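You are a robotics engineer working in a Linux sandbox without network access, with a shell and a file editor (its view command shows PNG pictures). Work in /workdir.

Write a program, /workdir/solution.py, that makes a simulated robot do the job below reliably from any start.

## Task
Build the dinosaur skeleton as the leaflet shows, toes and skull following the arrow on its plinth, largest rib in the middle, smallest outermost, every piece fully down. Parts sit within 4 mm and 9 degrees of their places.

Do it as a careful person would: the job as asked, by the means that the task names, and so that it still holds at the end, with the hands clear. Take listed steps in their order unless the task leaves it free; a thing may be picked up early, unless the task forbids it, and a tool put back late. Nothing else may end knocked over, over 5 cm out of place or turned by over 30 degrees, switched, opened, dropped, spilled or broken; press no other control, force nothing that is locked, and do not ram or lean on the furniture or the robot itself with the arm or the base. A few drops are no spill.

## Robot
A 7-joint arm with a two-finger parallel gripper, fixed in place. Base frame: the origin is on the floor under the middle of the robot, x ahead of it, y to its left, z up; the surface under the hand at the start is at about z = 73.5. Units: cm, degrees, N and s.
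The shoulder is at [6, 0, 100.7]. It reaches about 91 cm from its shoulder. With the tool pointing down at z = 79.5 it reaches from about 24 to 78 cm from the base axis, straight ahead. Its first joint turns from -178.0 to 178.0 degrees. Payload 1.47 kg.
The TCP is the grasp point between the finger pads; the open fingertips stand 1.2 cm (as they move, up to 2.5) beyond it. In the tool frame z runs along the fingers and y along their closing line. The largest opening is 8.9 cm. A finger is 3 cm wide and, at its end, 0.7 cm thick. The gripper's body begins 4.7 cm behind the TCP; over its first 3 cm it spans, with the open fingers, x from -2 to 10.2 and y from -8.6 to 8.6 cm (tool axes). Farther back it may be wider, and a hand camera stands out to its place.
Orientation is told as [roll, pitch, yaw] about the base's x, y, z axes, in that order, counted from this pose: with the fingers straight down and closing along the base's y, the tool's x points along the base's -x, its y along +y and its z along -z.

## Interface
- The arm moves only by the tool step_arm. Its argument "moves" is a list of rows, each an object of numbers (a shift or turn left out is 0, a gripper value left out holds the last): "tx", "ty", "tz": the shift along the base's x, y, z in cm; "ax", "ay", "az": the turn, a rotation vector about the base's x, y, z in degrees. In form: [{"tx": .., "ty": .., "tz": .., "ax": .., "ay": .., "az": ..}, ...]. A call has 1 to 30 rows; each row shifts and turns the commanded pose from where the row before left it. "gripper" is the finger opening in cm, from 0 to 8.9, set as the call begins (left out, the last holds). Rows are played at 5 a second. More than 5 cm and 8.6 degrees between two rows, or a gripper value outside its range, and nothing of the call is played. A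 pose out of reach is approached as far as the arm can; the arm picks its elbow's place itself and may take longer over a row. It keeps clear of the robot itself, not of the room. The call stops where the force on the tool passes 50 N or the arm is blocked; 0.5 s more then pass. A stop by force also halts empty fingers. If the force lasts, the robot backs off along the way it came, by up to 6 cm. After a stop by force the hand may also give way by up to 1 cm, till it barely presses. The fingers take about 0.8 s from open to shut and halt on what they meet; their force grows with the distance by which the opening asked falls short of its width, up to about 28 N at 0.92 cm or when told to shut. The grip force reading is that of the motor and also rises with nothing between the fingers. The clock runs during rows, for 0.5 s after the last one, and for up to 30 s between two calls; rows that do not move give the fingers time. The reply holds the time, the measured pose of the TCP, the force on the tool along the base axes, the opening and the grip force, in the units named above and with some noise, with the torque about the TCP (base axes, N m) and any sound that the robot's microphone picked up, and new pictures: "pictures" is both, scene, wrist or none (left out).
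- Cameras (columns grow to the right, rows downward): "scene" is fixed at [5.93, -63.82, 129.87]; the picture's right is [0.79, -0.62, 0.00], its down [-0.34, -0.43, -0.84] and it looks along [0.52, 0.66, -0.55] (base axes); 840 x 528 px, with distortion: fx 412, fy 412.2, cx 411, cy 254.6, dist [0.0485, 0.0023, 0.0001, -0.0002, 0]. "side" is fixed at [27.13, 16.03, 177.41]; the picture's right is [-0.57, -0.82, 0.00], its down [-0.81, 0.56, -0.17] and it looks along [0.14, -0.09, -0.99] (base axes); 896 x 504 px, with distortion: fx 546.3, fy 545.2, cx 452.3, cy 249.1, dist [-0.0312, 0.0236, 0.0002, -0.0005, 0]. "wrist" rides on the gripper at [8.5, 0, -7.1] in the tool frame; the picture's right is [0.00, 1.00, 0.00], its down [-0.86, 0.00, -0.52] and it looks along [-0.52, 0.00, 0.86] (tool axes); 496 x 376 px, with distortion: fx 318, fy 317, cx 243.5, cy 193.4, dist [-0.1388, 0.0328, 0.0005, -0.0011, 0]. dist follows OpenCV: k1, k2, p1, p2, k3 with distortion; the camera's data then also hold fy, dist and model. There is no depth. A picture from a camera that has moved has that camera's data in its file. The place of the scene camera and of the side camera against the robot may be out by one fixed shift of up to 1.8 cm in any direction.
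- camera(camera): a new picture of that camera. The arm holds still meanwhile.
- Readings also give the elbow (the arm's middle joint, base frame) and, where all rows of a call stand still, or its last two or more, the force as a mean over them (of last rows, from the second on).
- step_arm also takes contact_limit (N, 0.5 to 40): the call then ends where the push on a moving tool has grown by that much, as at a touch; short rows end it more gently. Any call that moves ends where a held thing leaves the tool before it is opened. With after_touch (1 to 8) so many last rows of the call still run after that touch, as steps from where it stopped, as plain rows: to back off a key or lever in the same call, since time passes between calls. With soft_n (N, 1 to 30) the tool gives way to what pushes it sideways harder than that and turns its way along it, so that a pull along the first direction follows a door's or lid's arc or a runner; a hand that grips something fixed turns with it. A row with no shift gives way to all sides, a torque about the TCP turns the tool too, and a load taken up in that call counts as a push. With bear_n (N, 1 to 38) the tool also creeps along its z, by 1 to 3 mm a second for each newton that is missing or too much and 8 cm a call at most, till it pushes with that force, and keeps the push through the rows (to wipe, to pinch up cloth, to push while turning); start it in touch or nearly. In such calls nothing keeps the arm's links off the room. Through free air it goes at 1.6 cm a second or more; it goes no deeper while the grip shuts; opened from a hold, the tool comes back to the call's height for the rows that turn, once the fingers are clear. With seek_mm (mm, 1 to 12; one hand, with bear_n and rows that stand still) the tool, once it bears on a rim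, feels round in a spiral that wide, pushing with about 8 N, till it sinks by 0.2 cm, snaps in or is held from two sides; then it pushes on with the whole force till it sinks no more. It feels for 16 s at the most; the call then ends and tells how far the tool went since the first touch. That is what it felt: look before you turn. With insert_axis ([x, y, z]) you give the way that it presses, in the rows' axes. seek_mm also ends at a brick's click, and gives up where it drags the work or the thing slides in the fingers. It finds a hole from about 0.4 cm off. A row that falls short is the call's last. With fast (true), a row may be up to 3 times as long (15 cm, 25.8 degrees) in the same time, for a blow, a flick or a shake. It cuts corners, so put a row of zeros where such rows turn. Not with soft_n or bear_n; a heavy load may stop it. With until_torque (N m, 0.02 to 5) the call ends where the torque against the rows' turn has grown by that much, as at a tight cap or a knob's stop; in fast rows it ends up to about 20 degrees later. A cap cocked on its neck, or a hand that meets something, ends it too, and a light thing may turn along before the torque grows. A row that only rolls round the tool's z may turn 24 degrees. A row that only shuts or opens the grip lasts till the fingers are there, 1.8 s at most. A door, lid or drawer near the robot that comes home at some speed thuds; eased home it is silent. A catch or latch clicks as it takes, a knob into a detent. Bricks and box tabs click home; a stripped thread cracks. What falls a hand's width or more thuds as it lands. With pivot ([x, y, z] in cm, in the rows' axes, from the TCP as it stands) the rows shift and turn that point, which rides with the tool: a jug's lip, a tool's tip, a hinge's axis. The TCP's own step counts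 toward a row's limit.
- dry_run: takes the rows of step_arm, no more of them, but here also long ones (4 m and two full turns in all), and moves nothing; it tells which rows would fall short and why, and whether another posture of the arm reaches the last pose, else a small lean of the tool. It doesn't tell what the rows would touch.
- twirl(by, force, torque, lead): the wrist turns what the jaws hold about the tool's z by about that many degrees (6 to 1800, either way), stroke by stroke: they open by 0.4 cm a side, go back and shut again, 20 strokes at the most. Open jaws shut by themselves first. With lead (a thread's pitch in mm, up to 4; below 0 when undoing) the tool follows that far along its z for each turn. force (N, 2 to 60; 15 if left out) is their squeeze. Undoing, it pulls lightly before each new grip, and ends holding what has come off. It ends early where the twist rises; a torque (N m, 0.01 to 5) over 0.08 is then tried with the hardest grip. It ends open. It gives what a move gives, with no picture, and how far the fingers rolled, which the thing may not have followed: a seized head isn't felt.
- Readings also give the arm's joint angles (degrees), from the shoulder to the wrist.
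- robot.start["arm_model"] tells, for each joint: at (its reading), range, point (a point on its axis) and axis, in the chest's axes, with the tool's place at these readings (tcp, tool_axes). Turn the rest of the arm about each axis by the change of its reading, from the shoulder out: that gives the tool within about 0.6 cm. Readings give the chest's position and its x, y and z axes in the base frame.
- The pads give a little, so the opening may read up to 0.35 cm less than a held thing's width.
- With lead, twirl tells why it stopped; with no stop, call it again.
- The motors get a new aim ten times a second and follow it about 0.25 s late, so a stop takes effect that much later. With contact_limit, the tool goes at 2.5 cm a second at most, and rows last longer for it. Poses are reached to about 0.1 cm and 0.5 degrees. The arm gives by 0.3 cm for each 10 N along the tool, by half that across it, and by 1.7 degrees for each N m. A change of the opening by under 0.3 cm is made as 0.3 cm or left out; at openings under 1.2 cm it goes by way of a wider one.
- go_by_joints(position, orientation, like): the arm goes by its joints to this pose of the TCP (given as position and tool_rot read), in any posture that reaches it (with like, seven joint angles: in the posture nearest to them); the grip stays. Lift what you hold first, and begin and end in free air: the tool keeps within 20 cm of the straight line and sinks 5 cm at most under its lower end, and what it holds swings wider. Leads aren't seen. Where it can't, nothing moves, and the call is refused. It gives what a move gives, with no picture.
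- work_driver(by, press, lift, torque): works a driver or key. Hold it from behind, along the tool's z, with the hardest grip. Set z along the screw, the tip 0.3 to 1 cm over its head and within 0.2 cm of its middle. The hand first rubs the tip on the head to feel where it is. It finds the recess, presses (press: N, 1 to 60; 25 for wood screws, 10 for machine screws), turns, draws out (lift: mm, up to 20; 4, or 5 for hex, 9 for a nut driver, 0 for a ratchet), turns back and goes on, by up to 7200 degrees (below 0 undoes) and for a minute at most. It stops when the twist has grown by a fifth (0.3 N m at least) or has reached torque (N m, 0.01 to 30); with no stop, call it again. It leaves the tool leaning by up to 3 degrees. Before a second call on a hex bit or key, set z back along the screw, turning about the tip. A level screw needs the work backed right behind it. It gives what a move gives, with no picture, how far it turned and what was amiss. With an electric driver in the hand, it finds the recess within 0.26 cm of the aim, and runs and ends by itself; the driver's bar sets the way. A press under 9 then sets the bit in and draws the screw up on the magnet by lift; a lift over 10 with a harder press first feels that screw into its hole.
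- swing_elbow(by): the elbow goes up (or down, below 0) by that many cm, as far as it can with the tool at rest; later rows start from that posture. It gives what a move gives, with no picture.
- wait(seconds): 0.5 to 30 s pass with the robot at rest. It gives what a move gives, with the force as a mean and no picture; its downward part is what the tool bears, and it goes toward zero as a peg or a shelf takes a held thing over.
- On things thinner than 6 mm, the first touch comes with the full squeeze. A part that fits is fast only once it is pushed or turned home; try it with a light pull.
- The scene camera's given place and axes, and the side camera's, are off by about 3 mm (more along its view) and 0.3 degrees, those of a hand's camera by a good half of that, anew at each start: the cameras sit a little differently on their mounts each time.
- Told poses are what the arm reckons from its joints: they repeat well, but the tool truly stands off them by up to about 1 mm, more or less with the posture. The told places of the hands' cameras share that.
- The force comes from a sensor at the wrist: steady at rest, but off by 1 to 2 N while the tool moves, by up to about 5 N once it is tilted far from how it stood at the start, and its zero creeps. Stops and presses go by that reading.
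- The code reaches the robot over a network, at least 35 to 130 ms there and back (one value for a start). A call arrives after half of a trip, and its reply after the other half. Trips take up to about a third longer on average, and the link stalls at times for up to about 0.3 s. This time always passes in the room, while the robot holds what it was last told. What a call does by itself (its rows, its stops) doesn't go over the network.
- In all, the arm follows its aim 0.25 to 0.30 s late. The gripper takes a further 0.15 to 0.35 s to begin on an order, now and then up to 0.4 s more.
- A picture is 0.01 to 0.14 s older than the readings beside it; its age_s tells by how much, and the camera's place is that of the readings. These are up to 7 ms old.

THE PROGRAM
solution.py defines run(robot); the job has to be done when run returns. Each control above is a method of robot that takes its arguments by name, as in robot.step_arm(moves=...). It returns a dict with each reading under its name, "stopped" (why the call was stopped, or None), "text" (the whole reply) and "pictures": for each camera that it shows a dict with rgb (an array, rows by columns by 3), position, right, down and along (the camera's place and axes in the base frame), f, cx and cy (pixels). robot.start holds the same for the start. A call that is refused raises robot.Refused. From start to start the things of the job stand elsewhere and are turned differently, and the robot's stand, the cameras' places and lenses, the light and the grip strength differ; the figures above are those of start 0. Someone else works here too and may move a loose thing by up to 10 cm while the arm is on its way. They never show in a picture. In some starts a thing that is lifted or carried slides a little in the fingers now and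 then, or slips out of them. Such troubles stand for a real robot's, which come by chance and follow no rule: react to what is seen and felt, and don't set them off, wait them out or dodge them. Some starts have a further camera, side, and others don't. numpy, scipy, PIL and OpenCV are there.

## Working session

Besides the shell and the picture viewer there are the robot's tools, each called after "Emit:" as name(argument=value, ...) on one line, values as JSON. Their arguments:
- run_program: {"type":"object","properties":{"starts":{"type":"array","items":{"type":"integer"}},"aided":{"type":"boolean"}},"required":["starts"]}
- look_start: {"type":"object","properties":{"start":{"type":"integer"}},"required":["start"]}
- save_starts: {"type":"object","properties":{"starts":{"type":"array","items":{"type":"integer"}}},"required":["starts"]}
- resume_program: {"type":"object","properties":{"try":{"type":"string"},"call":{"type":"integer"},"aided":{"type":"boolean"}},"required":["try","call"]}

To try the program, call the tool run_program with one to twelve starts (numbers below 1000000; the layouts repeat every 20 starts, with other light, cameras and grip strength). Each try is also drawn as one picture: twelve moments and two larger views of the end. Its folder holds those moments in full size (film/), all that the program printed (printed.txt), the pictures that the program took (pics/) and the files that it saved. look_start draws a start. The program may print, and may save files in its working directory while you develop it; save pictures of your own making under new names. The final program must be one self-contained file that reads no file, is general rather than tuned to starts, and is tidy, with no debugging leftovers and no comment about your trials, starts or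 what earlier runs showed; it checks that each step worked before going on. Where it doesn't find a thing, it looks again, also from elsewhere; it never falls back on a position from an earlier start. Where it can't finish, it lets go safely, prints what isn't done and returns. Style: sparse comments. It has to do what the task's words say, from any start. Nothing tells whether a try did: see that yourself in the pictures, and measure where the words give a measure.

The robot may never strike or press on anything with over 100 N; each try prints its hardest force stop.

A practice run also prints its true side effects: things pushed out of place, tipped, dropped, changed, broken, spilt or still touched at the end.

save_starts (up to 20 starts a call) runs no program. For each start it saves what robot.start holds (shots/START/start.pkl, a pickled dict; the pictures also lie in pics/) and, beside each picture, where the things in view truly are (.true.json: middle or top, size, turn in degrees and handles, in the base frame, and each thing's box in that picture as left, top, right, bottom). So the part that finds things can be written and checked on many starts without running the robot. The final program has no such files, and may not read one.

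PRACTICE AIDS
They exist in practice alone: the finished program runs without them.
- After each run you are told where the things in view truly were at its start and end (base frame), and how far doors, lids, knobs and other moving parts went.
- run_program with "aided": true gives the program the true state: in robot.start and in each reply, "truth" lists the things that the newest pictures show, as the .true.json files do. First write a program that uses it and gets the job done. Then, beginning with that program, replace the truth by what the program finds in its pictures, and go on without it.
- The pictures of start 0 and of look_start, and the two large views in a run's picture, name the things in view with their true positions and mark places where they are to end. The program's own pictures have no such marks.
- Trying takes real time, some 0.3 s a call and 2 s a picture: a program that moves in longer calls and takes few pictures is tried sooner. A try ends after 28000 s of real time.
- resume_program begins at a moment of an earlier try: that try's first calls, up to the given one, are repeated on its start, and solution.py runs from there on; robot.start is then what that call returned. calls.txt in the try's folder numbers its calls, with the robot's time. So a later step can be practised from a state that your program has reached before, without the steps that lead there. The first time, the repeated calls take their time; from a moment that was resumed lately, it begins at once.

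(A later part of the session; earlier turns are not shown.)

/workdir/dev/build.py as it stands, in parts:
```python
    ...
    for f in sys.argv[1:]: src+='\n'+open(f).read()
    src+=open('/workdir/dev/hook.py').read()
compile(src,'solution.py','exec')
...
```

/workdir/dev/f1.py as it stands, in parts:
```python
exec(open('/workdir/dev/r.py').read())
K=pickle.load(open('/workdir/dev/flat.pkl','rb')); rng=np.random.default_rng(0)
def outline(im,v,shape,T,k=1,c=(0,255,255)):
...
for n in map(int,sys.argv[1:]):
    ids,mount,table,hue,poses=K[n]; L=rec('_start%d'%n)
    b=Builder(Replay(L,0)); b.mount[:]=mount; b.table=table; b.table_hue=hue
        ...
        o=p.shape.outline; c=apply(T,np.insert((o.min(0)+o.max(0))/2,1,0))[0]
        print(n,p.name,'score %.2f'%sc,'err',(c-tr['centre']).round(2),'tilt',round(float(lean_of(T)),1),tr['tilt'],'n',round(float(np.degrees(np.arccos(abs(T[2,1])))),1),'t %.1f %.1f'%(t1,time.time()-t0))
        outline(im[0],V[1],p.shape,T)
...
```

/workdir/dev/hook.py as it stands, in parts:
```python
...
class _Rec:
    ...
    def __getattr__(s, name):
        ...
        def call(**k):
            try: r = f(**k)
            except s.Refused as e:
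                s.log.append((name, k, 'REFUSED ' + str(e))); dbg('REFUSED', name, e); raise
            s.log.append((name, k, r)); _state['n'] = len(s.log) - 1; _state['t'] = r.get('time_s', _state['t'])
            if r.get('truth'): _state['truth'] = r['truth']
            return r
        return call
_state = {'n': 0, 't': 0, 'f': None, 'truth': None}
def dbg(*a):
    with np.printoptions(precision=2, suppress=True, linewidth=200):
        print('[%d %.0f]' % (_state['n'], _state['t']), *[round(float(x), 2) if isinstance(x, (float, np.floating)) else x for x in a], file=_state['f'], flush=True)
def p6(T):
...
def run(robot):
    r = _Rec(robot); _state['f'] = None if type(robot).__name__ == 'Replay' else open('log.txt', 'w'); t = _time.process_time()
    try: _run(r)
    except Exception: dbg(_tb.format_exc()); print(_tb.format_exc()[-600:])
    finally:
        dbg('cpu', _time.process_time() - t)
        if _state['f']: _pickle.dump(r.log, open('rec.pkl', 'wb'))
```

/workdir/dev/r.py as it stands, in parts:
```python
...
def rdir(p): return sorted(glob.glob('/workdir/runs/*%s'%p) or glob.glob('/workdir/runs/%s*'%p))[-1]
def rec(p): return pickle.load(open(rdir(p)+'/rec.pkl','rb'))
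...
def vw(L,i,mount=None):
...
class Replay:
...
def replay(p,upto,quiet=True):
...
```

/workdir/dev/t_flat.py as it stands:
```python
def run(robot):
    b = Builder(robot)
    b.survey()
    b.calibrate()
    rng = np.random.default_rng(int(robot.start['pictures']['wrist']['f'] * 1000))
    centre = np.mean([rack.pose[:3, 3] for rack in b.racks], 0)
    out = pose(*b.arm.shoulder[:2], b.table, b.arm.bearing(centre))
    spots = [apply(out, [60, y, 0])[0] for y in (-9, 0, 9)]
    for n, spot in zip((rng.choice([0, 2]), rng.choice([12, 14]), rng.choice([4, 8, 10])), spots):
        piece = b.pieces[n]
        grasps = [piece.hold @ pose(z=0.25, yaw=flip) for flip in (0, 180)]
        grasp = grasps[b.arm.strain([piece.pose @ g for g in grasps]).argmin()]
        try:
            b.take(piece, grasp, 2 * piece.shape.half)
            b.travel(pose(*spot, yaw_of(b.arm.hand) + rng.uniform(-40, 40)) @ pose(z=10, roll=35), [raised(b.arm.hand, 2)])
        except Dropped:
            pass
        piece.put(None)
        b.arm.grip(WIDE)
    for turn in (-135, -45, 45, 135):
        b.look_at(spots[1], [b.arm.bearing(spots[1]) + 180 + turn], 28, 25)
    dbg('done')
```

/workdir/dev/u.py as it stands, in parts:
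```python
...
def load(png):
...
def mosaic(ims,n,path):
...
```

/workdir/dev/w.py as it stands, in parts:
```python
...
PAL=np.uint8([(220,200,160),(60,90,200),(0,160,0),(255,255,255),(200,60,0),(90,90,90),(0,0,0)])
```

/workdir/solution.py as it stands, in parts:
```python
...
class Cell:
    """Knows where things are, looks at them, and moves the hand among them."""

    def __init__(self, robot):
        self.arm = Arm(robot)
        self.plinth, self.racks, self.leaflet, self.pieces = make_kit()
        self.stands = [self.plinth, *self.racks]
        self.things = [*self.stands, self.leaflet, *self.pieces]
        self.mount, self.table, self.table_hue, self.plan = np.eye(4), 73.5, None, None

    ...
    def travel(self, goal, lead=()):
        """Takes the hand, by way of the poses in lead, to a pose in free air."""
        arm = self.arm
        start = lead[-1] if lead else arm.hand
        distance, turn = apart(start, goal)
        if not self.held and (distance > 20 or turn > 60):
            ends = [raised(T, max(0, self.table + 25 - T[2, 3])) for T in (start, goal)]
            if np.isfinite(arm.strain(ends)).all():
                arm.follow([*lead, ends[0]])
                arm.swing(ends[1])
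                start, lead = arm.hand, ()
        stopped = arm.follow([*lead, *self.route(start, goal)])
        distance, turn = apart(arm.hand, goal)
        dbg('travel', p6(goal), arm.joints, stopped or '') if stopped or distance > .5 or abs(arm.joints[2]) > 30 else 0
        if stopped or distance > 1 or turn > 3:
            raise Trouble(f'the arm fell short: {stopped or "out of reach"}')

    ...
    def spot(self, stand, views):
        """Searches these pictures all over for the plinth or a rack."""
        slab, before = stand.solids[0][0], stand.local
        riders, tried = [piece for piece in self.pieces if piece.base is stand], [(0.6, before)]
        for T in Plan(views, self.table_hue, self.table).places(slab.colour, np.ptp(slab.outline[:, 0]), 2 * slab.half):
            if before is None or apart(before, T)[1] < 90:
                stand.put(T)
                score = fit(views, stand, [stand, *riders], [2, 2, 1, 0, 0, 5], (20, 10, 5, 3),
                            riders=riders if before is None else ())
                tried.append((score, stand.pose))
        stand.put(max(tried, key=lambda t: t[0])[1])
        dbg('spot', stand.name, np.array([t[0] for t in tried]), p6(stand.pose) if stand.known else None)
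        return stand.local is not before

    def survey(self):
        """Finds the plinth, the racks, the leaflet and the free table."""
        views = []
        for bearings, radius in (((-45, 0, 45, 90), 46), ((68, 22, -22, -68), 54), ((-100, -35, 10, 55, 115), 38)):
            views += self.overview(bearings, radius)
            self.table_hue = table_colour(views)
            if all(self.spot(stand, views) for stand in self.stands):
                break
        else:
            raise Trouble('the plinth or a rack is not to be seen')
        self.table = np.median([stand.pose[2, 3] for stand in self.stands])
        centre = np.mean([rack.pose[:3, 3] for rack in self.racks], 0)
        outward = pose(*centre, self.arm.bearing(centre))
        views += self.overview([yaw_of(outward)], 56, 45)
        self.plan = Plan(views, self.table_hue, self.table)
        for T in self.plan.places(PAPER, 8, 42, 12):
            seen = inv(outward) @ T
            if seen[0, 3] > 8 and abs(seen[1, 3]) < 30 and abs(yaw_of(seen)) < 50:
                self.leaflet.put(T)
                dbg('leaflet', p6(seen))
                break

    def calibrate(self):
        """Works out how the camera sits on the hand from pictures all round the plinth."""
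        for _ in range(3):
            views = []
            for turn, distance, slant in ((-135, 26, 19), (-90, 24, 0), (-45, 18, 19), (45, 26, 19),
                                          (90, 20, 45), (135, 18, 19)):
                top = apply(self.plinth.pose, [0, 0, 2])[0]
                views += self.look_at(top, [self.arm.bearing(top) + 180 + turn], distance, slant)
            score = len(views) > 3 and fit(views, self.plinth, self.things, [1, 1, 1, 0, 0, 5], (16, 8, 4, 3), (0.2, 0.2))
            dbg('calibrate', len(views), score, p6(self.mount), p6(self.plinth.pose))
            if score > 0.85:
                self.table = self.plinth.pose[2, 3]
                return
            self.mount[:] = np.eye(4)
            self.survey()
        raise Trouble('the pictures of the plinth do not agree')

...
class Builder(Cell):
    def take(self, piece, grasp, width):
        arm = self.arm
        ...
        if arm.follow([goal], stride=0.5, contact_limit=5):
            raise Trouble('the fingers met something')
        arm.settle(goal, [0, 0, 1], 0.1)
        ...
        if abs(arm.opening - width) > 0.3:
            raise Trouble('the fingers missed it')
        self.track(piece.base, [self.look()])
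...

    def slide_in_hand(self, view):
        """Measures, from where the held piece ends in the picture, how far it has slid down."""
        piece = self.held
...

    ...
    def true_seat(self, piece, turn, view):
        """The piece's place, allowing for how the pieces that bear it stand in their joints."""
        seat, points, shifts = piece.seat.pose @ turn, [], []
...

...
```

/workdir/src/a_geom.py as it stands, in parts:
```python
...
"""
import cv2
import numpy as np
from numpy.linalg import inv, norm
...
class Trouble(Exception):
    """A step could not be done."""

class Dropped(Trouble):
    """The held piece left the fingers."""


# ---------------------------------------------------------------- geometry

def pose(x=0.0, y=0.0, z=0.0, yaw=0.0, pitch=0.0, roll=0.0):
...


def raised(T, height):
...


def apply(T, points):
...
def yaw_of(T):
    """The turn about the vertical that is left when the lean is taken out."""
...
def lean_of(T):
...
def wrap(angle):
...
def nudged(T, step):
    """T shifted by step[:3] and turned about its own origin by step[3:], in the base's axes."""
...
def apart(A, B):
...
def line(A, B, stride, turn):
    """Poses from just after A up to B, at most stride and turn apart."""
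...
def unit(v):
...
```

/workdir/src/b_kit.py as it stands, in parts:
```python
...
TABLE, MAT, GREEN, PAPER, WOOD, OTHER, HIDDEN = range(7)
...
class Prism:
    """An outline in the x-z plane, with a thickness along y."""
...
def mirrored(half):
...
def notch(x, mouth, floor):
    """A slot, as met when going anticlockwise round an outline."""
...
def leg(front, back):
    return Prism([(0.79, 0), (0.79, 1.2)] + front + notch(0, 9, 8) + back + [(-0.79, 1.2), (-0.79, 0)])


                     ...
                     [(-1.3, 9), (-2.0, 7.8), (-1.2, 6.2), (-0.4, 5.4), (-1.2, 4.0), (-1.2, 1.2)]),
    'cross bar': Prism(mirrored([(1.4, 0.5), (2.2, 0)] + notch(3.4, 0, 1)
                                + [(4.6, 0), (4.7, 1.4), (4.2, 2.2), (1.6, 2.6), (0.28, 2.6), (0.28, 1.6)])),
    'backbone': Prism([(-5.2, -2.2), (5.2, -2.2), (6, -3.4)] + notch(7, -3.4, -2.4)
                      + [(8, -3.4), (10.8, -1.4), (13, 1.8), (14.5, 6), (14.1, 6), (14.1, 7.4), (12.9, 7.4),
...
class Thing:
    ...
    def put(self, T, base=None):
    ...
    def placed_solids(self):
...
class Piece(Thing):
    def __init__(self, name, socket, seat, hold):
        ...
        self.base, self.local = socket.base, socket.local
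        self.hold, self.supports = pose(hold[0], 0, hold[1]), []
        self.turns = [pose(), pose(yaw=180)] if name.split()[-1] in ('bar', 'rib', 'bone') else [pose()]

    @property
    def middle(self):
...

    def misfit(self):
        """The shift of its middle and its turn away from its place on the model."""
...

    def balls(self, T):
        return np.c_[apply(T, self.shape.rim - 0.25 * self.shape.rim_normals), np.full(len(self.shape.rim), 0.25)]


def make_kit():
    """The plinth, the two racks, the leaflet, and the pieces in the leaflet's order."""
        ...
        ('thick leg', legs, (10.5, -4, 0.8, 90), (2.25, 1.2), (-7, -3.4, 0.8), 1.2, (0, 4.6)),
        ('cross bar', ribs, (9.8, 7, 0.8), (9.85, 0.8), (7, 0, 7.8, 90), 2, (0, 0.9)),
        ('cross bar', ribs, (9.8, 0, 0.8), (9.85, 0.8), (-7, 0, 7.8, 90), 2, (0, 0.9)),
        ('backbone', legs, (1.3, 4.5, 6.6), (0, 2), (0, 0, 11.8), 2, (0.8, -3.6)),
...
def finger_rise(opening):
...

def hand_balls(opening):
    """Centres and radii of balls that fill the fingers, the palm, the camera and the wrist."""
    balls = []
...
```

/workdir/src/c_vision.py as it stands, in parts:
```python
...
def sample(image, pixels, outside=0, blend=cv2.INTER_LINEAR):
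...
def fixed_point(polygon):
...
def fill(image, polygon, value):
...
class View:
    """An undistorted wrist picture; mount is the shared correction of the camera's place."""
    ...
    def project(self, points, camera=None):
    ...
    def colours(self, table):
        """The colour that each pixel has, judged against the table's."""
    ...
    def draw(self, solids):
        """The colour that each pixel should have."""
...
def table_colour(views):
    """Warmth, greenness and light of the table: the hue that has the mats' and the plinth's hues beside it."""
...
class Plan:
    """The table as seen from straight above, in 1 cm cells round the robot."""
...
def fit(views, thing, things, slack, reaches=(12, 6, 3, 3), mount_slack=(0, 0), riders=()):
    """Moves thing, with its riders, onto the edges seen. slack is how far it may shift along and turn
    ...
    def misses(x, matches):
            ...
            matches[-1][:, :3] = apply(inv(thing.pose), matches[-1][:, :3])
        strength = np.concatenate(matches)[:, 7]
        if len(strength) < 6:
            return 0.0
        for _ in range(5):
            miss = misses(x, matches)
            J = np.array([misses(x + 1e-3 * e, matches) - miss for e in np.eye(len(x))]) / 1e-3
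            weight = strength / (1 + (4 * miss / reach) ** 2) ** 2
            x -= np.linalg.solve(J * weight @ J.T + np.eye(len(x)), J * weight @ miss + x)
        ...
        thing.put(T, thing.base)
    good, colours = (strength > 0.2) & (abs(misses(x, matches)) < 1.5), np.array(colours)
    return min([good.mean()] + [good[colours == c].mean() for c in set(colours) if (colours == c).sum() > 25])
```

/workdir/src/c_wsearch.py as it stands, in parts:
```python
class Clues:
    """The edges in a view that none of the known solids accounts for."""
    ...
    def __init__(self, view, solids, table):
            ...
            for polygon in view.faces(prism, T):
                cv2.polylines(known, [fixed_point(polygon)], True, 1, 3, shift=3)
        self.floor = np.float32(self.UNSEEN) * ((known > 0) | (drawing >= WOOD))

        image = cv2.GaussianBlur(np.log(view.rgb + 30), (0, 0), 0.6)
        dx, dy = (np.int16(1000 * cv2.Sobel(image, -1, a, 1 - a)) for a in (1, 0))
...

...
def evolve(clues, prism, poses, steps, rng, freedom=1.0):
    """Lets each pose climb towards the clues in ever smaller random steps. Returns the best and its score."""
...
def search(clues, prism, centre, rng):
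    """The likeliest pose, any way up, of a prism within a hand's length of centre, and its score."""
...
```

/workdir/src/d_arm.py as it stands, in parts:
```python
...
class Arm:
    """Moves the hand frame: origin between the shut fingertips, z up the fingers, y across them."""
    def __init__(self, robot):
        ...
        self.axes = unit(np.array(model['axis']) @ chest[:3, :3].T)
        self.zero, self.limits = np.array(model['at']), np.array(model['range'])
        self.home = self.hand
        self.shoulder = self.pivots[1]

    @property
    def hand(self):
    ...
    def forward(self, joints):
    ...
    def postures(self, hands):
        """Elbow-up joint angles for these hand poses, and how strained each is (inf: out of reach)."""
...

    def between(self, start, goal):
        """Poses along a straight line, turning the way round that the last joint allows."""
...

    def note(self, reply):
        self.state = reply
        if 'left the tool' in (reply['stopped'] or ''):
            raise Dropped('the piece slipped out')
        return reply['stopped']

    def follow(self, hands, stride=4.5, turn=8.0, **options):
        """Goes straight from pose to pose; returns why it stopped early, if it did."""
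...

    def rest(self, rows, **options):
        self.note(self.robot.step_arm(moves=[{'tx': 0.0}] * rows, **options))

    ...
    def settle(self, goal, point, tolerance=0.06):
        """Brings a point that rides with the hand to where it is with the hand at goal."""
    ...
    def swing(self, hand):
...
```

View /tmp/p.png

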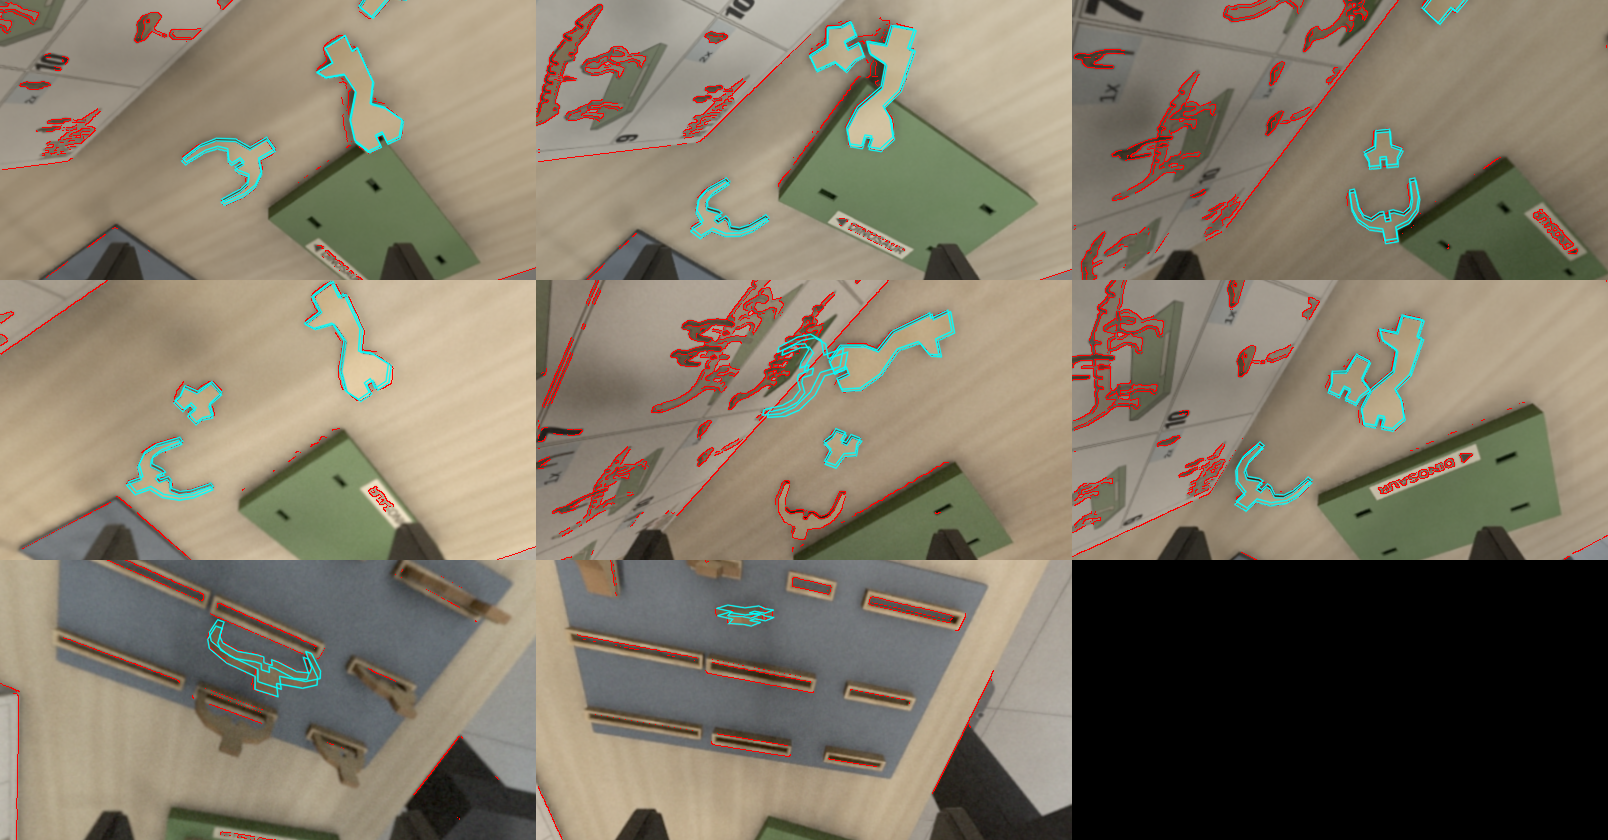

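```bash
cd /workdir && grep -h leaflet runs/015*/log.txt runs/016*/log.txt | awk '{printf "%s %s %s %s| ",$4,$5,$6,$7}'; cat > /tmp/t.py <<'E'
exec(open('/workdir/dev/r.py').read())
ims=[]
for n in range(204,216):
    b,L=replay('_start%d'%n,14)
    im=cv2.resize(PAL[b.plan.colours],None,fx=3,fy=3,interpolation=0)
    px=lambda P:fixed_point((P[...,:2]+110.5)*3)
    if b.leaflet.known:
        cv2.polylines(im,[px(apply(b.leaflet.pose,[(-4.5,-22,0),(12,-22,0),(12,22,0),(-4.5,22,0)]))],True,(255,0,255),1,shift=3)
    cv2.circle(im,tuple(px(b.arm.shoulder).tolist()),65*24,(255,0,0),1,shift=3)
    ims.append(im[120:,270:])
mosaic(ims,4,'/tmp/p.png')
E
python3 /tmp/t.py
```

```text
[ 52.62 -26.42 -0.01| [ 23.5 -13.96 -0.02| [ 27.89 -11.06 -0.01| [ 53.05 -27.7 0.08| [26.43 -9.88 -0.08 -5.1| [28.12 1.25 -0.01 -0.35| [27.66 -8.18 -0.02 -4.43| [27.22 -5.12 0.01 4.48| [59.37 -3.09 -0. -0.07| [ 29.17 -7.17 -0.01| [ 28.06 -10.73 -0.03| [59.6 -1.51 -0.03 20.91| [27.42 -7.5 0.04 -7.44| [27.47 -7.56 0. -7.49| [ 23.42 -12.69 0.07| [32.31 -4.42 -0.02 15.48| [ 29.59 -8.18 0.01| [ 60.69 -20.4 0.02| [25.29 -2.94 0. 11.| 
```

View /tmp/p.png

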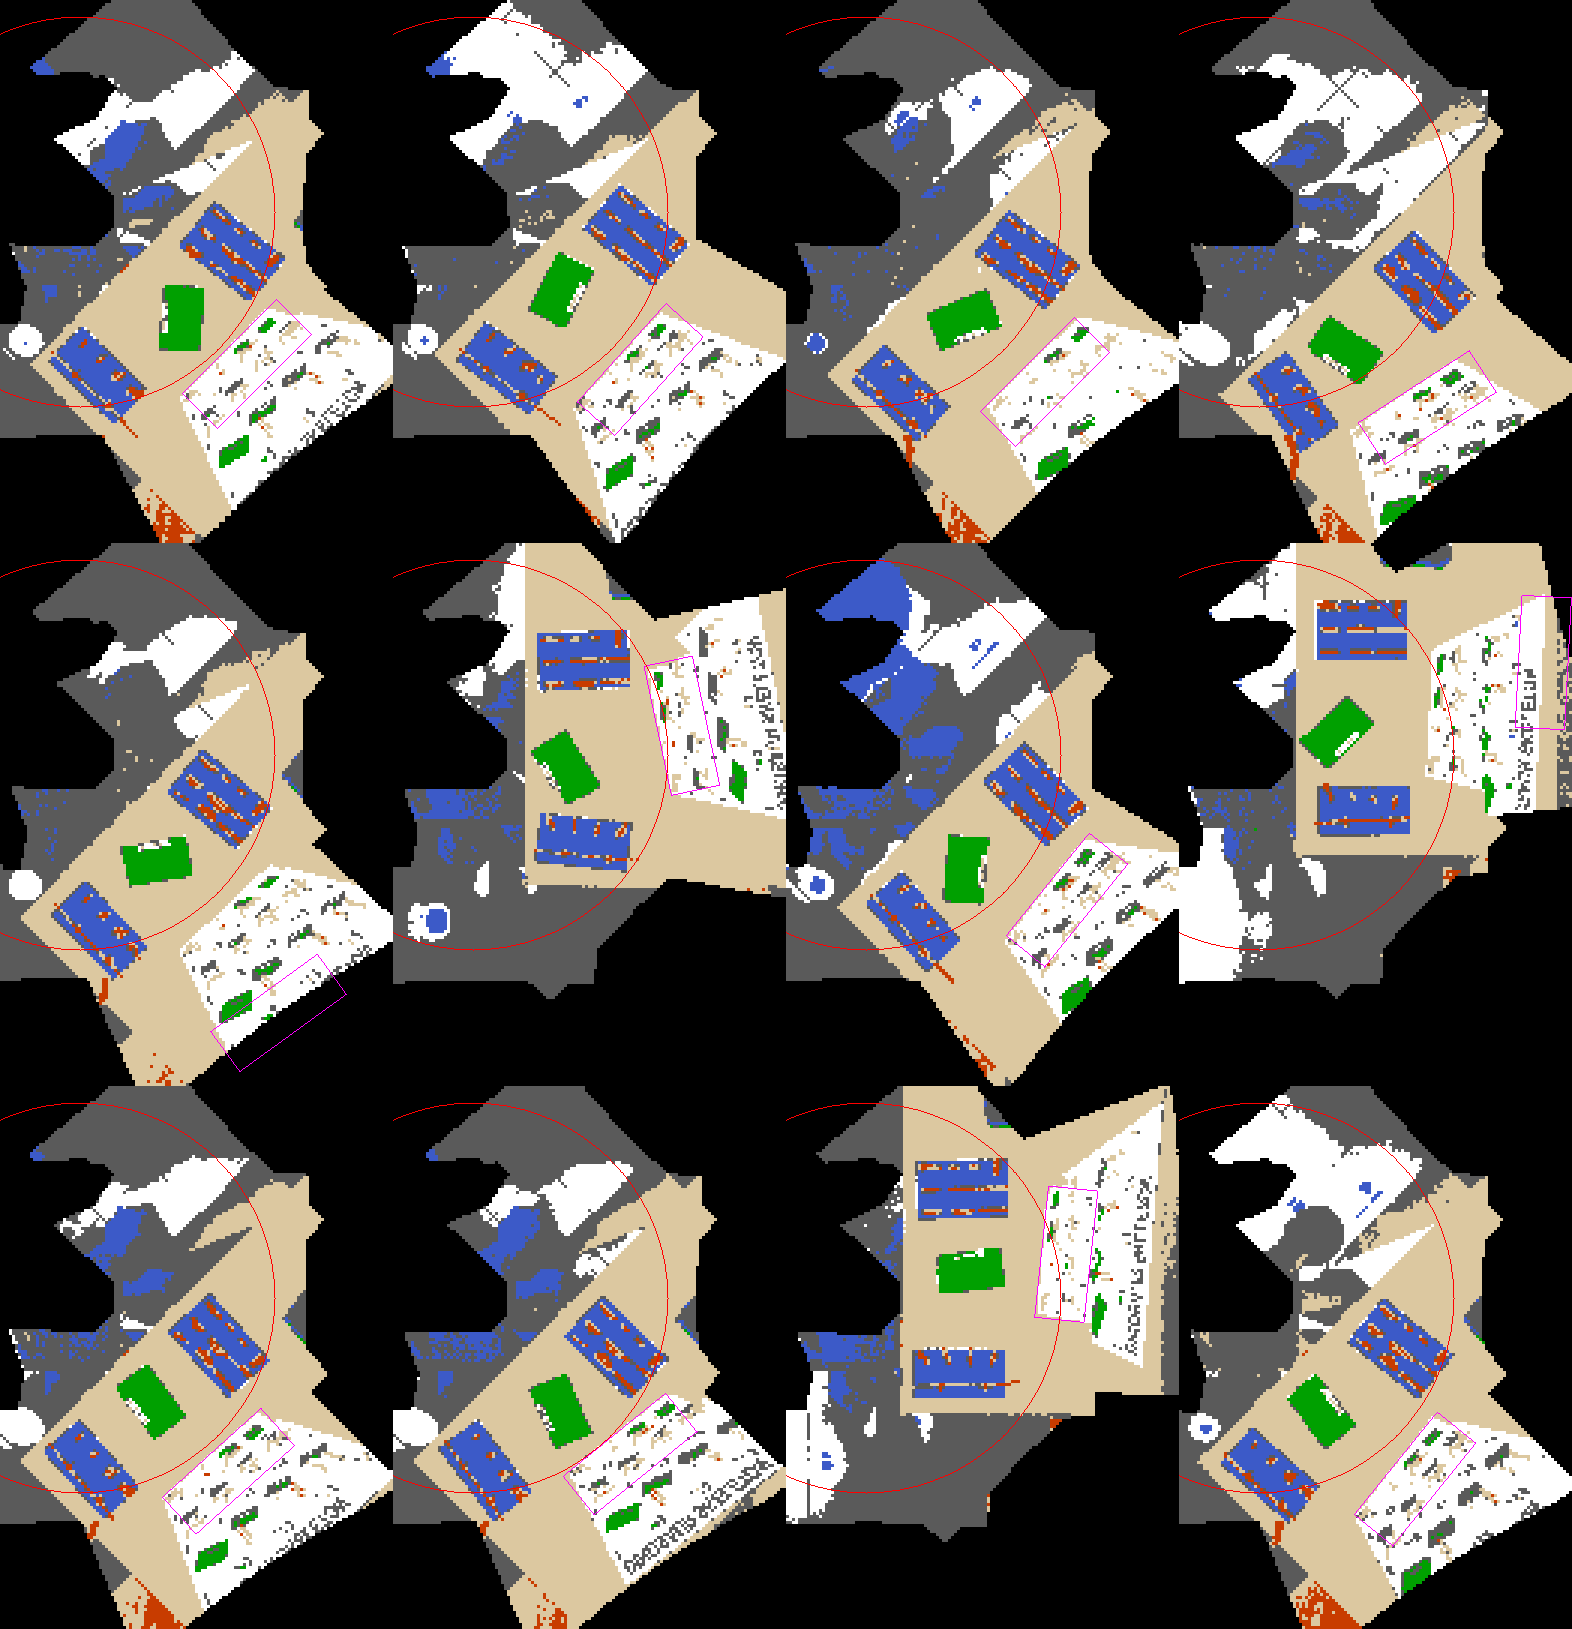

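```bash
cd /workdir && python3 - <<'E'
def sub(p,a,b):
    s=open(p).read(); assert a in s,(p,a); open(p,'w').write(s.replace(a,b))
# kit
p='src/b_kit.py'
sub(p,"""    return Prism([(0.79, 0), (0.79, 1.2)] + front + notch(0, 9, 8) + back + [(-0.79, 1.2), (-0.79, 0)])""",
"""    return Prism(front + notch(0, 9, 8) + back + mirrored([(-0.79, 1.2), (-0.79, 0.15), (-0.64, 0)]))""")
sub(p,"(7, 0, 7.8, 90), 2, (0, 0.9))","(7, 0, 7.8, 90), 2, (0, 1.05))")
sub(p,"(-7, 0, 7.8, 90), 2, (0, 0.9))","(-7, 0, 7.8, 90), 2, (0, 1.05))")
sub(p,"""        self.hold, self.supports = pose(hold[0], 0, hold[1]), []
""","""        self.hold, self.supports = pose(hold[0], 0, hold[1]), []
        self.overhangs = name in ('tail bone', 'skull')
        self.done, self.last_seen = False, None
""")
s=open(p).read()
a=s.index("    def misfit(self):"); b=s.index("    def balls(self, T):")
s=s[:a]+'''    def within(self, distance, turn):
        """Whether it is that near its place on the model."""
        shift = self.middle - apply(self.aim, self.shape.middle)[0]
        return norm(shift) < distance and apart(self.aim, self.pose)[1] < turn

    def lose(self):
        self.last_seen = self.pose if self.known else self.last_seen
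        self.put(None)

'''+s[b:]
s=s.replace("def hand_balls(opening):","@cache\ndef hand_balls(opening):")
open(p,'w').write(s)
sub('src/a_geom.py',"import cv2\n","from collections import namedtuple\nfrom functools import cache\n\nimport cv2\n")
# vision
p='src/c_vision.py'
sub(p,"""        strength = np.concatenate(matches)[:, 7]
        if len(strength) < 6:
            return 0.0
""","""        strength, colours = np.concatenate(matches)[:, 7], np.array(colours)
        if len(strength) < 6:
            return 0.0
        # A mat's dark, rounded rim is good for finding it but not for placing it finely.
        trust = np.where((colours == MAT) & (reach < 10), 0.02, 1)
""")
sub(p,"weight = strength / (1","weight = trust * strength / (1")
sub(p,"    good, colours = (strength > 0.2) & (abs(misses(x, matches)) < 1.5), np.array(colours)\n","    good = (strength > 0.2) & (abs(misses(x, matches)) < np.where(colours == MAT, 3, 1.5))\n")
p='src/c_wsearch.py'
sub(p,"""                cv2.polylines(known, [fixed_point(polygon)], True, 1, 3, shift=3)
""","""                cv2.polylines(known, [fixed_point(polygon)], True, 1, 3, shift=3)
                if prism.colour == OTHER:
                    fill(known, polygon, 1)
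""")
# arm
p='src/d_arm.py'
sub(p,"""        self.shoulder = self.pivots[1]
""","""        self.shoulder, self.holding = self.pivots[1], False
        bends = np.outer(np.arange(*self.limits[3]), np.eye(7)[3])
        self.limits[3, 0] = bends[norm(self.forward(bends)[1][:, 5] - self.shoulder, axis=1).argmax(), 3]
""")
sub(p,"np.array(model['at']), np.array(model['range'])","np.array(model['at']), np.array(model['range'], float)")
sub(p,"""    def between(self, start, goal):""","""    def eased(self, hands, most):
        \"\"\"The poses, leaning towards the robot by up to that much where the arm would be stretched.\"\"\"
        hands = np.array(hands).reshape(-1, 4, 4)
        for _ in range(int(most / 1.5)):
            far = self.postures(hands)[0][:, 3] < self.limits[3, 0] + 22
            if not far.any():
                break
            axis = unit(np.cross(hands[far, :3, 3] - self.shoulder, [0, 0, 1]))
            hands[far] = nudged(hands[far], np.c_[0 * axis, 1.5 * axis])
        return hands

    def between(self, start, goal):""")
sub(p,"""        if 'left the tool' in (reply['stopped'] or ''):
            raise Dropped('the piece slipped out')
""","""        if self.holding and ('left the tool' in (reply['stopped'] or '') or self.opening < 0.15):
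            self.holding = False
            raise Trouble('it slipped out of the fingers')
""")
sub(p,"""    def rest(self, rows, **options):""","""    def feel(self, shift, force=3):
        \"\"\"Moves slowly by shift, or till it keeps meeting something; returns how far it is short.\"\"\"
        end, way, short = self.hand[:3, 3] + shift, unit(np.array(shift, float)), norm(shift)
        while short > 0.1:
            before = short
            if not self.follow([pose(*way * short) @ self.hand], stride=0.2, contact_limit=force):
                break
            short = (end - self.hand[:3, 3]) @ way
            if before - short < 0.15:
                return max(short, 0.01)
        return 0.0

    def rest(self, rows, **options):""")
sub('src/a_geom.py','''

class Dropped(Trouble):
    """The held piece left the fingers."""
''','')
E
cat > src/d_grips.py <<'E'
# ---------------------------------------------------------------- ways of holding a piece

Grip = namedtuple('Grip', 'pose width fault by_faces')
PLAY = 0.7
PAD = np.stack(np.meshgrid(np.arange(-1.55, 1.6, 0.1), [0], np.arange(0.05, 4, 0.1)), -1).reshape(-1, 3)


def face_grips(piece):
    """Hand poses on the piece with a finger on each face, and what speaks against each."""
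    shape = piece.shape
    found = [(piece.hold @ pose(z=abs(pitch) / 35, pitch=pitch), abs(pitch) / 30) for pitch in (0, -12, 12)]
    for pitch in range(0, 360, 15):
        frame = pose(*shape.middle, pitch=pitch)
        x, _, z = apply(inv(frame), shape.rim).T
        for side in np.arange(-12, 12.1, 1.5):
            under = z[abs(x - side) < 1.3]
            for depth in (1.0, 1.8, 3.0) if len(under) else ():
                T = frame @ pose(side, 0, under.max() - depth)
                area = (shape.distance(apply(T, PAD)) < 0).sum() / 100
                if area > 0.8:
                    found.append((T, 0.8 + 1 / area + abs(side) / 10))
    return [Grip(T @ pose(yaw=flip), 2 * shape.half, fault, True) for T, fault in found for flip in (0, 180)]


def edge_grips(piece):
    """The same with the fingers on its rim, which is all that a piece lying flat offers."""
    shape, grips = piece.shape, []
    corners = shape.rings.mean(0)
    rim = np.concatenate([np.linspace(a, b, 2 + int(norm(b - a) / 0.05)) for a, b in zip(corners, np.roll(corners, 1, 0))])
    for tilt in (0, -22, 22, -45, 45, 58):
        tip = (pose(z=max(0.38 - shape.half, -0.1), pitch=tilt) @ pose(-1.42 * np.sign(tilt), 0, -0.3))
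        pad = apply(tip, PAD)
        reach = pad[pad[:, 2] < shape.half - 0.05, 0]
        for frame in (pose(*shape.middle, pitch=turn, roll=side) for turn in range(0, 360, 15) for side in (-90, 90)):
            x, y, _ = apply(inv(frame), rim).T
            for at in np.arange(x.min() - reach.max() + 0.8, x.max() - reach.min() - 0.7, 0.4):
                beyond = np.maximum(x - at - reach.max(), at + reach.min() - x)
                pinched = beyond < 0
                sides = np.array([y[pinched].min(), y[pinched].max()])
                slope = abs(sides - [y[beyond < 0.3].min(), y[beyond < 0.3].max()]).max() / 0.3
                first, second = (x[pinched & (abs(y - side) < 0.04)] for side in sides)
                width = round(sides[1] - sides[0], 1)
                skew = max(first.min() - second.max(), second.min() - first.max(), 0) / max(width, 0.1)
                if 0.5 < width < 7 and slope < 0.45 and skew < 0.25:
                    lever = np.hypot(first.mean(), sides.mean())
                    brink = max(0, x.min() - at - reach.min(), at + reach.max() - x.max()) / np.ptp(reach)
                    fault = 1 + 2 * slope + 4 * skew + lever / 12 + brink / 2 + (tilt / 90) ** 2 + 0.3 / width
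                    T = frame @ pose(at, sides.mean()) @ tip @ pose(z=-finger_rise(width))
                    grips.append(Grip(T, width, fault, False))
    return grips


def rests(shape):
    """The poses in which the shape can lie or stand on a level surface at the origin."""
    turns, middle = [pose(roll=-90), pose(roll=90)], shape.middle[::2]
    hull = cv2.convexHull(np.float32(shape.outline))[:, 0]
    for a, b in zip(hull, np.roll(hull, -1, 0)):
        along = unit(b - a)
        foot, height = (middle - a) @ along, (middle - a) @ [-along[1], along[0]]
        if min(foot, norm(b - a) - foot) > 0.08 * height:
            turns.append(pose(pitch=np.degrees(np.arctan2(along[1], along[0]))))
    poses = [turn @ pose(*-shape.middle) for turn in turns]
    return np.array([raised(T, -apply(T, shape.rings)[..., 2].min()) for T in poses])


class Handling:
    """A piece's grips and rests, and which grips can be used in which rest."""

    def __init__(self, piece):
        self.rests, self.grips, suits = rests(piece.shape), [], []
        for grip in face_grips(piece) + edge_grips(piece):
            balls = hand_balls(grip.width + PLAY)
            centres = apply(grip.pose, balls[:, :3])
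            if (piece.shape.distance(centres) - balls[:, 3]).min() > 0.15:
                self.grips.append(grip)
                suits.append(((apply(self.rests, centres)[..., 2] - balls[:, 3]).min(1) > 0.05)
                             & (lean_of(self.rests @ grip.pose) < 53))
        self.suits = np.array(suits)
        self.poses, self.widths, self.faults, self.by_faces = map(np.array, zip(*self.grips))

    def balls(self, chosen):
        return np.array([hand_balls(width + PLAY) for width in self.widths[chosen]])

    def costs(self, direct):
        """What is still to do after each grip and from each rest, given the cost of seating it straight away."""
        after = direct
        for _ in range(4):
            resting = 1.5 + np.where(self.suits, (self.faults + after)[:, None], np.inf).min(0)
            after = np.minimum(direct, np.where(self.suits, resting, np.inf).min(1))
        return after, resting

    def distrust(self, grip):
        near = norm(self.poses[:, :3, 3] - grip.pose[:3, 3], axis=1) < 1
        self.faults[near & (abs(self.poses[:, :3, 1] @ grip.pose[:3, 1]) > 0.98)] += 0.3


E
cat > src/e_cell.py <<'E'
# ---------------------------------------------------------------- the workplace

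CAMERA, SIGHT = np.array([-8.5, 0, 9.6]), unit(np.array([0.34, 0, -1]))
UP = np.array([0.0, 0, 1])
WIDE = 8.9


class Cell:
    """Knows where things are, looks at them, and moves the hand among them."""

    def __init__(self, robot):
        self.arm = Arm(robot)
        self.plinth, self.racks, self.leaflet, self.pieces = make_kit()
        self.stands = [self.plinth, *self.racks]
        self.things = [*self.stands, self.leaflet, *self.pieces]
        self.mount, self.table, self.table_hue, self.plan = np.eye(4), 73.5, None, None
        self.random = np.random.default_rng(0)

    @property
    def held(self):
        return next((piece for piece in self.pieces if piece.base is self.arm), None)

    def solids(self, *but):
        return [solid for thing in self.things if thing.known and thing not in but and thing.base is not self.arm
                for solid in thing.placed_solids()]

    def room(self, points, reach, *but):
        """How far each point is from the nearest thing; exact up to reach."""
        room = points[..., 2] - self.table
        low = room < 28 + reach
        points, least, reach = points[low], room[low], np.broadcast_to(reach, low.shape)[low]
        for prism, T in self.solids(*but):
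            corners, near = apply(T, prism.rings.reshape(-1, 3)), np.arange(len(points))
            for axis in (2, 1, 0):
                along = points[near, axis]
                near = near[np.maximum(corners[:, axis].min() - along, along - corners[:, axis].max()) < reach[near]]
            least[near] = np.minimum(least[near], prism.distance(apply(inv(T), points[near])))
        room[low] = least
        return room

    def gaps(self, poses, balls, *but):
        """The least room, up to 3 cm, round these balls at each of the poses."""
        points = apply(np.reshape(poses, (-1, 4, 4)), balls[..., :3])
        return (self.room(points, balls[..., 3] + 3, *but) - balls[..., 3]).min(1, initial=3)

    def effort(self, hands):
        """The arm's strain at each pose; inf where it is out of reach or the forearm would meet something."""
        joints, strain = self.arm.postures(hands)
        pivots = self.arm.forward(joints)[1]
        forearm = np.linspace(pivots[:, 3], pivots[:, 5], 7, axis=1)
        return np.where(self.room(forearm, 9).min(1) < 8, np.inf, strain)

    def lifted(self, hands):
        """The poses, raised till hand and load are clear of everything, with room for the load to slide."""
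        hands, balls = np.array(hands), hand_balls(round(self.arm.opening, 1))
        if self.held:
            balls = np.r_[balls, self.held.balls(self.held.local) + [0, 0, 0, 1]]
        tight = np.ones(len(hands), bool)
        while tight.any():
            tight[tight] = self.gaps(hands[tight], balls) < 1.5
            hands[tight, 2, 3] += 0.7
        return hands

    def route(self, start, goal):
        """A way that rises just enough to pass over everything."""
        hands = self.lifted(self.arm.between(start, goal))
        z = np.pad(hands[:, 2, 3], 1, 'edge')
        z = np.max([z[:-2], z[1:-1], z[2:]], 0)
        hands[:, 2, 3] = np.minimum(np.maximum.accumulate(z), np.maximum.accumulate(z[::-1])[::-1])
        return self.arm.eased([*hands, goal], 9)

    def travel(self, goal, lead=()):
        """Takes the hand, by way of the poses in lead, to a pose in free air."""
        arm = self.arm
        start = lead[-1] if lead else arm.hand
        distance, turn = apart(start, goal)
        if not self.held and (distance > 25 or turn > 100 or abs(arm.joints[2]) > 25):
            ends = arm.eased([raised(T, max(0, self.table + 28 - T[2, 3])) for T in (start, goal)], 30)
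            if np.isfinite(arm.strain(ends)).all():
                arm.follow([*lead, *self.route(start, ends[0])])
                arm.swing(ends[1])
                start, lead = arm.hand, ()
        way = self.route(start, goal)
        stopped = arm.follow([*lead, *way])
        distance, turn = apart(arm.hand, way[-1])
        dbg('travel', p6(goal), arm.joints, distance, stopped or '') if stopped or distance > .5 else 0
        if stopped or distance > 1 or turn > 3:
            raise Trouble(f'the arm fell short: {stopped or "out of reach"}')

    def look(self):
        self.arm.rest(1, pictures='wrist')
        return View(self.arm.state['pictures']['wrist'], self.arm.hand, self.arm.opening, self.mount)

    def look_round(self, points, distance, count, *but):
        """Pictures of these points from well apart, with as little as may be in the way."""
        points = np.reshape(points, (-1, 3))
        centre, spin = points.mean(0), self.random.uniform(0, 45)
        leans = [(0, 0)] + [(lean, towards + spin) for lean in (20, 36) for towards in range(0, 360, 45)]
        choices = [(*lean, yaw + spin, back) for lean in leans for yaw in range(0, 360, 45) for back in (0, 6)]
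        hands = np.array([pose(*centre, towards, lean) @ pose(yaw=yaw - towards) @ pose(*-CAMERA - (distance + back) * SIGHT)
                          for lean, towards, yaw, back in choices])
        eyes = apply(hands, CAMERA)
        sights = unit(eyes[:, 0] - centre)
        rays = points[:, None] + unit(eyes - points)[:, :, None] * np.arange(1, 14, 0.5)[:, None]
        cost = self.effort(hands) + np.array(choices) @ [0.006, 0, 0, 0.05]
        cost += 1.5 * (self.room(rays, 0.1, *but).min(2) < 0.05).mean(1)
        cost[(self.lifted(hands)[:, 2, 3] > hands[:, 2, 3]) | (sights[:, 2] < 0.55)] = np.inf
        chosen, views = [], []
        while len(chosen) < count and np.isfinite(cost.min()):
            chosen.append(cost.argmin())
            cost += 2 * np.maximum(0, 1 - norm(sights - sights[chosen[-1]], axis=1) / 0.9) ** 2
            cost += 0.5 * np.maximum(0, 1 - abs(wrap(yaw_of(hands) - yaw_of(hands[chosen[-1]]))) / 80)
        rolls = self.arm.postures(hands)[0][chosen, 6]
        for k in np.argsort(rolls * np.sign(rolls.sum() - len(rolls) * self.arm.joints[6])):
            try:
                self.travel(hands[chosen[k]])
            except Trouble:
                continue
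            views.append(self.look())
        if not views:
            raise Trouble('there is nowhere to look from')
        return views

    def overview(self, bearings, radius=46, pitch=25):
        arm, views = self.arm, []
        arm.follow(self.route(arm.hand, raised(arm.hand, max(0, self.table + 32 - arm.hand[2, 3]))))
        if not self.held:
            arm.grip(WIDE)
        for bearing in bearings:
            arm.swing(pose(*arm.shoulder[:2], self.table, bearing) @ pose(radius, 0, 38, 180, pitch))
            views.append(self.look())
        return views

    def spot(self, stand, views):
        """Searches these pictures all over for the plinth or a rack."""
        slab, before = stand.solids[0][0], stand.local
        riders, tried = [piece for piece in self.pieces if piece.base is stand], [(0.6, before)]
        for T in Plan(views, self.table_hue, self.table).places(slab.colour, np.ptp(slab.outline[:, 0]), 2 * slab.half):
            if before is None or apart(before, T)[1] < 90:
                stand.put(T)
                score = fit(views, stand, [stand, *riders], [2, 2, 1, 0, 0, 5], (20, 10, 5, 3),
                            riders=() if stand is self.plinth else riders)
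                tried.append((score, stand.pose))
        stand.put(max(tried, key=lambda t: t[0])[1])
        dbg('spot', stand.name, np.array([t[0] for t in tried]), p6(stand.pose) if stand.known else None)
        return stand.local is not before

    def survey(self):
        """Finds the plinth, the racks, the leaflet and the free table."""
        views = []
        for bearings, radius in (((-45, 0, 45, 90), 46), ((68, 22, -22, -68), 54), ((-100, -35, 10, 55, 115), 38)):
            views += self.overview(bearings, radius)
            self.table_hue = table_colour(views)
            if all(self.spot(stand, views) for stand in self.stands):
                break
        else:
            raise Trouble('the plinth or a rack is not to be seen')
        self.table = np.median([stand.pose[2, 3] for stand in self.stands])
        views += self.overview([yaw_of(self.outward)], 56, 45)
        self.plan = Plan(views, self.table_hue, self.table)
        for T in self.plan.places(PAPER, 8, 42, 20):
            seen = inv(self.outward) @ T
            if 8 < seen[0, 3] < 42 and abs(seen[1, 3]) < 30 and abs(yaw_of(seen)) < 40:
                self.leaflet.put(T)
                dbg('leaflet', p6(seen))
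                break
        return views

    @property
    def outward(self):
        """A frame midway between the racks, with x pointing away from the robot's edge of the table."""
        first, second = (rack.pose[:3, 3] for rack in self.racks)
        across = np.cross(first - second, UP)
        across *= np.sign(across @ (first + second - 2 * self.arm.shoulder))
        return pose(*(first + second) / 2, np.degrees(np.arctan2(across[1], across[0])))

    def calibrate(self):
        """Works out how the camera sits on the hand from pictures all round the plinth."""
        for _ in range(3):
            views = self.look_round(apply(self.plinth.pose, [0, 0, 2]), 21, 7)
            score = len(views) > 3 and fit(views, self.plinth, self.things, [1, 1, 1, 0, 0, 5], (16, 8, 4, 3), (0.2, 0.2))
            dbg('calibrate', len(views), score, p6(self.mount), p6(self.plinth.pose))
            if score > 0.85:
                self.table = self.plinth.pose[2, 3]
                for rack in self.racks:
                    rack.local[2, 3] = self.table
                return
            self.mount[:] = np.eye(4)
            self.survey()
        raise Trouble('the pictures of the plinth do not agree')

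    def track(self, stand, views):
        """Brings the plinth's or a rack's pose up to date; tells whether it was about where expected."""
        before = stand.pose
        riders = [piece for piece in self.pieces if piece.base is stand and stand is not self.plinth]
        score = fit(views, stand, self.things, [1, 1, 0.03, 0, 0, 3], riders=riders)
        dbg('  track', stand.name, score, p6(inv(before) @ stand.pose)[:4])
        distance, turn = apart(before, stand.pose)
        if score > 0.5 and distance + turn / 5 < 1:
            return True
        stand.put(before)
        if not self.spot(stand, self.look_round(before[:3, 3] + 2 * UP, 38, 2, *self.things)):
            self.survey()
        return False

    def locate(self, piece, views, guess):
        """The best pose and score for the piece in these pictures: at the guess, at its seat or near by."""
        for stand in self.stands:
            if norm(stand.pose[:2, 3] - guess[:2, 3]) < 25:
                before = stand.pose
                if fit(views, stand, self.things, [1, 1, 0.03, 0, 0, 3]) < 0.6:
                    stand.put(before)
                    self.spot(stand, views)
        clues = [Clues(view, self.solids(piece), self.table_hue) for view in views]
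        centre = np.r_[apply(guess, piece.shape.middle)[0, :2], self.table]
        found = [search(clues, piece.shape, centre, self.random) for _ in range(2)]
        found.append(evolve(clues, piece.shape, [guess] * 20, np.geomspace(0.15, 0.02, 20), self.random))
        scores = [score + min(0, self.gaps(T, piece.balls(pose()), piece)[0] + 0.6) / 5 for T, score in found]
        dbg('  locate', np.array(scores), p6(found[np.argmax(scores)][0]))
        return found[np.argmax(scores)][0], max(scores)

    def find(self, piece):
        """Looks for a piece where it was last, then round about, and measures how it lies."""
        start = apply(piece.last_seen, piece.shape.middle)[0]
        ring = [start + apply(pose(yaw=yaw), [15, 0, 0])[0] for yaw in range(0, 360, 60)]
        for point in [start, *(p for p in ring if apply(inv(self.outward), p)[0, 0] > -20)]:
            point = np.r_[point[:2], self.table + 3]
            self.travel(self.lifted([raised(self.arm.hand, 5)])[0])
            self.arm.grip(WIDE)
            guess = pose(*(point - start) * [1, 1, 0]) @ piece.last_seen
            T, score = self.locate(piece, self.look_round(point, 30, 4, *self.things), guess)
            if score > 0.42:
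                marks = apply(T, piece.shape.rim[::len(piece.shape.rim) // 8])
                T, score = self.locate(piece, self.look_round(marks, 15 + np.ptp(piece.shape.rim[:, 0]) / 2, 4), T)
                if score > 0.5:
                    piece.put(self.levelled(piece, T))
                    return
        raise Trouble('it is nowhere to be seen')

    def levelled(self, piece, T):
        """T, made to rest truly on the table, a mat or the plinth if it nearly does."""
        middle = apply(T, piece.shape.middle)[0]
        for rest in rests(piece.shape):
            for height in self.table + np.array([0, 0.8, 2]):
                level = pose(*middle[:2], height, yaw_of(T @ inv(rest))) @ rest
                if norm(apply(T, piece.shape.rim) - apply(level, piece.shape.rim), axis=1).max() < 0.28:
                    return level
        return T


E
cat > src/f_plan.py <<'E'
# ---------------------------------------------------------------- planning a move

class Planner(Cell):
    """Chooses how to take a piece, and where to put it down if it cannot go straight to its seat."""

    def __init__(self, robot):
        super().__init__(robot)
        self.handlings = {}

    def handling(self, piece):
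        if piece.name not in self.handlings:
            self.handlings[piece.name] = Handling(piece)
        return self.handlings[piece.name]

    def seating(self, piece):
        """For each way round and each grip, the cost of seating the piece so held, and the last joint's angle."""
        ways = self.handling(piece)
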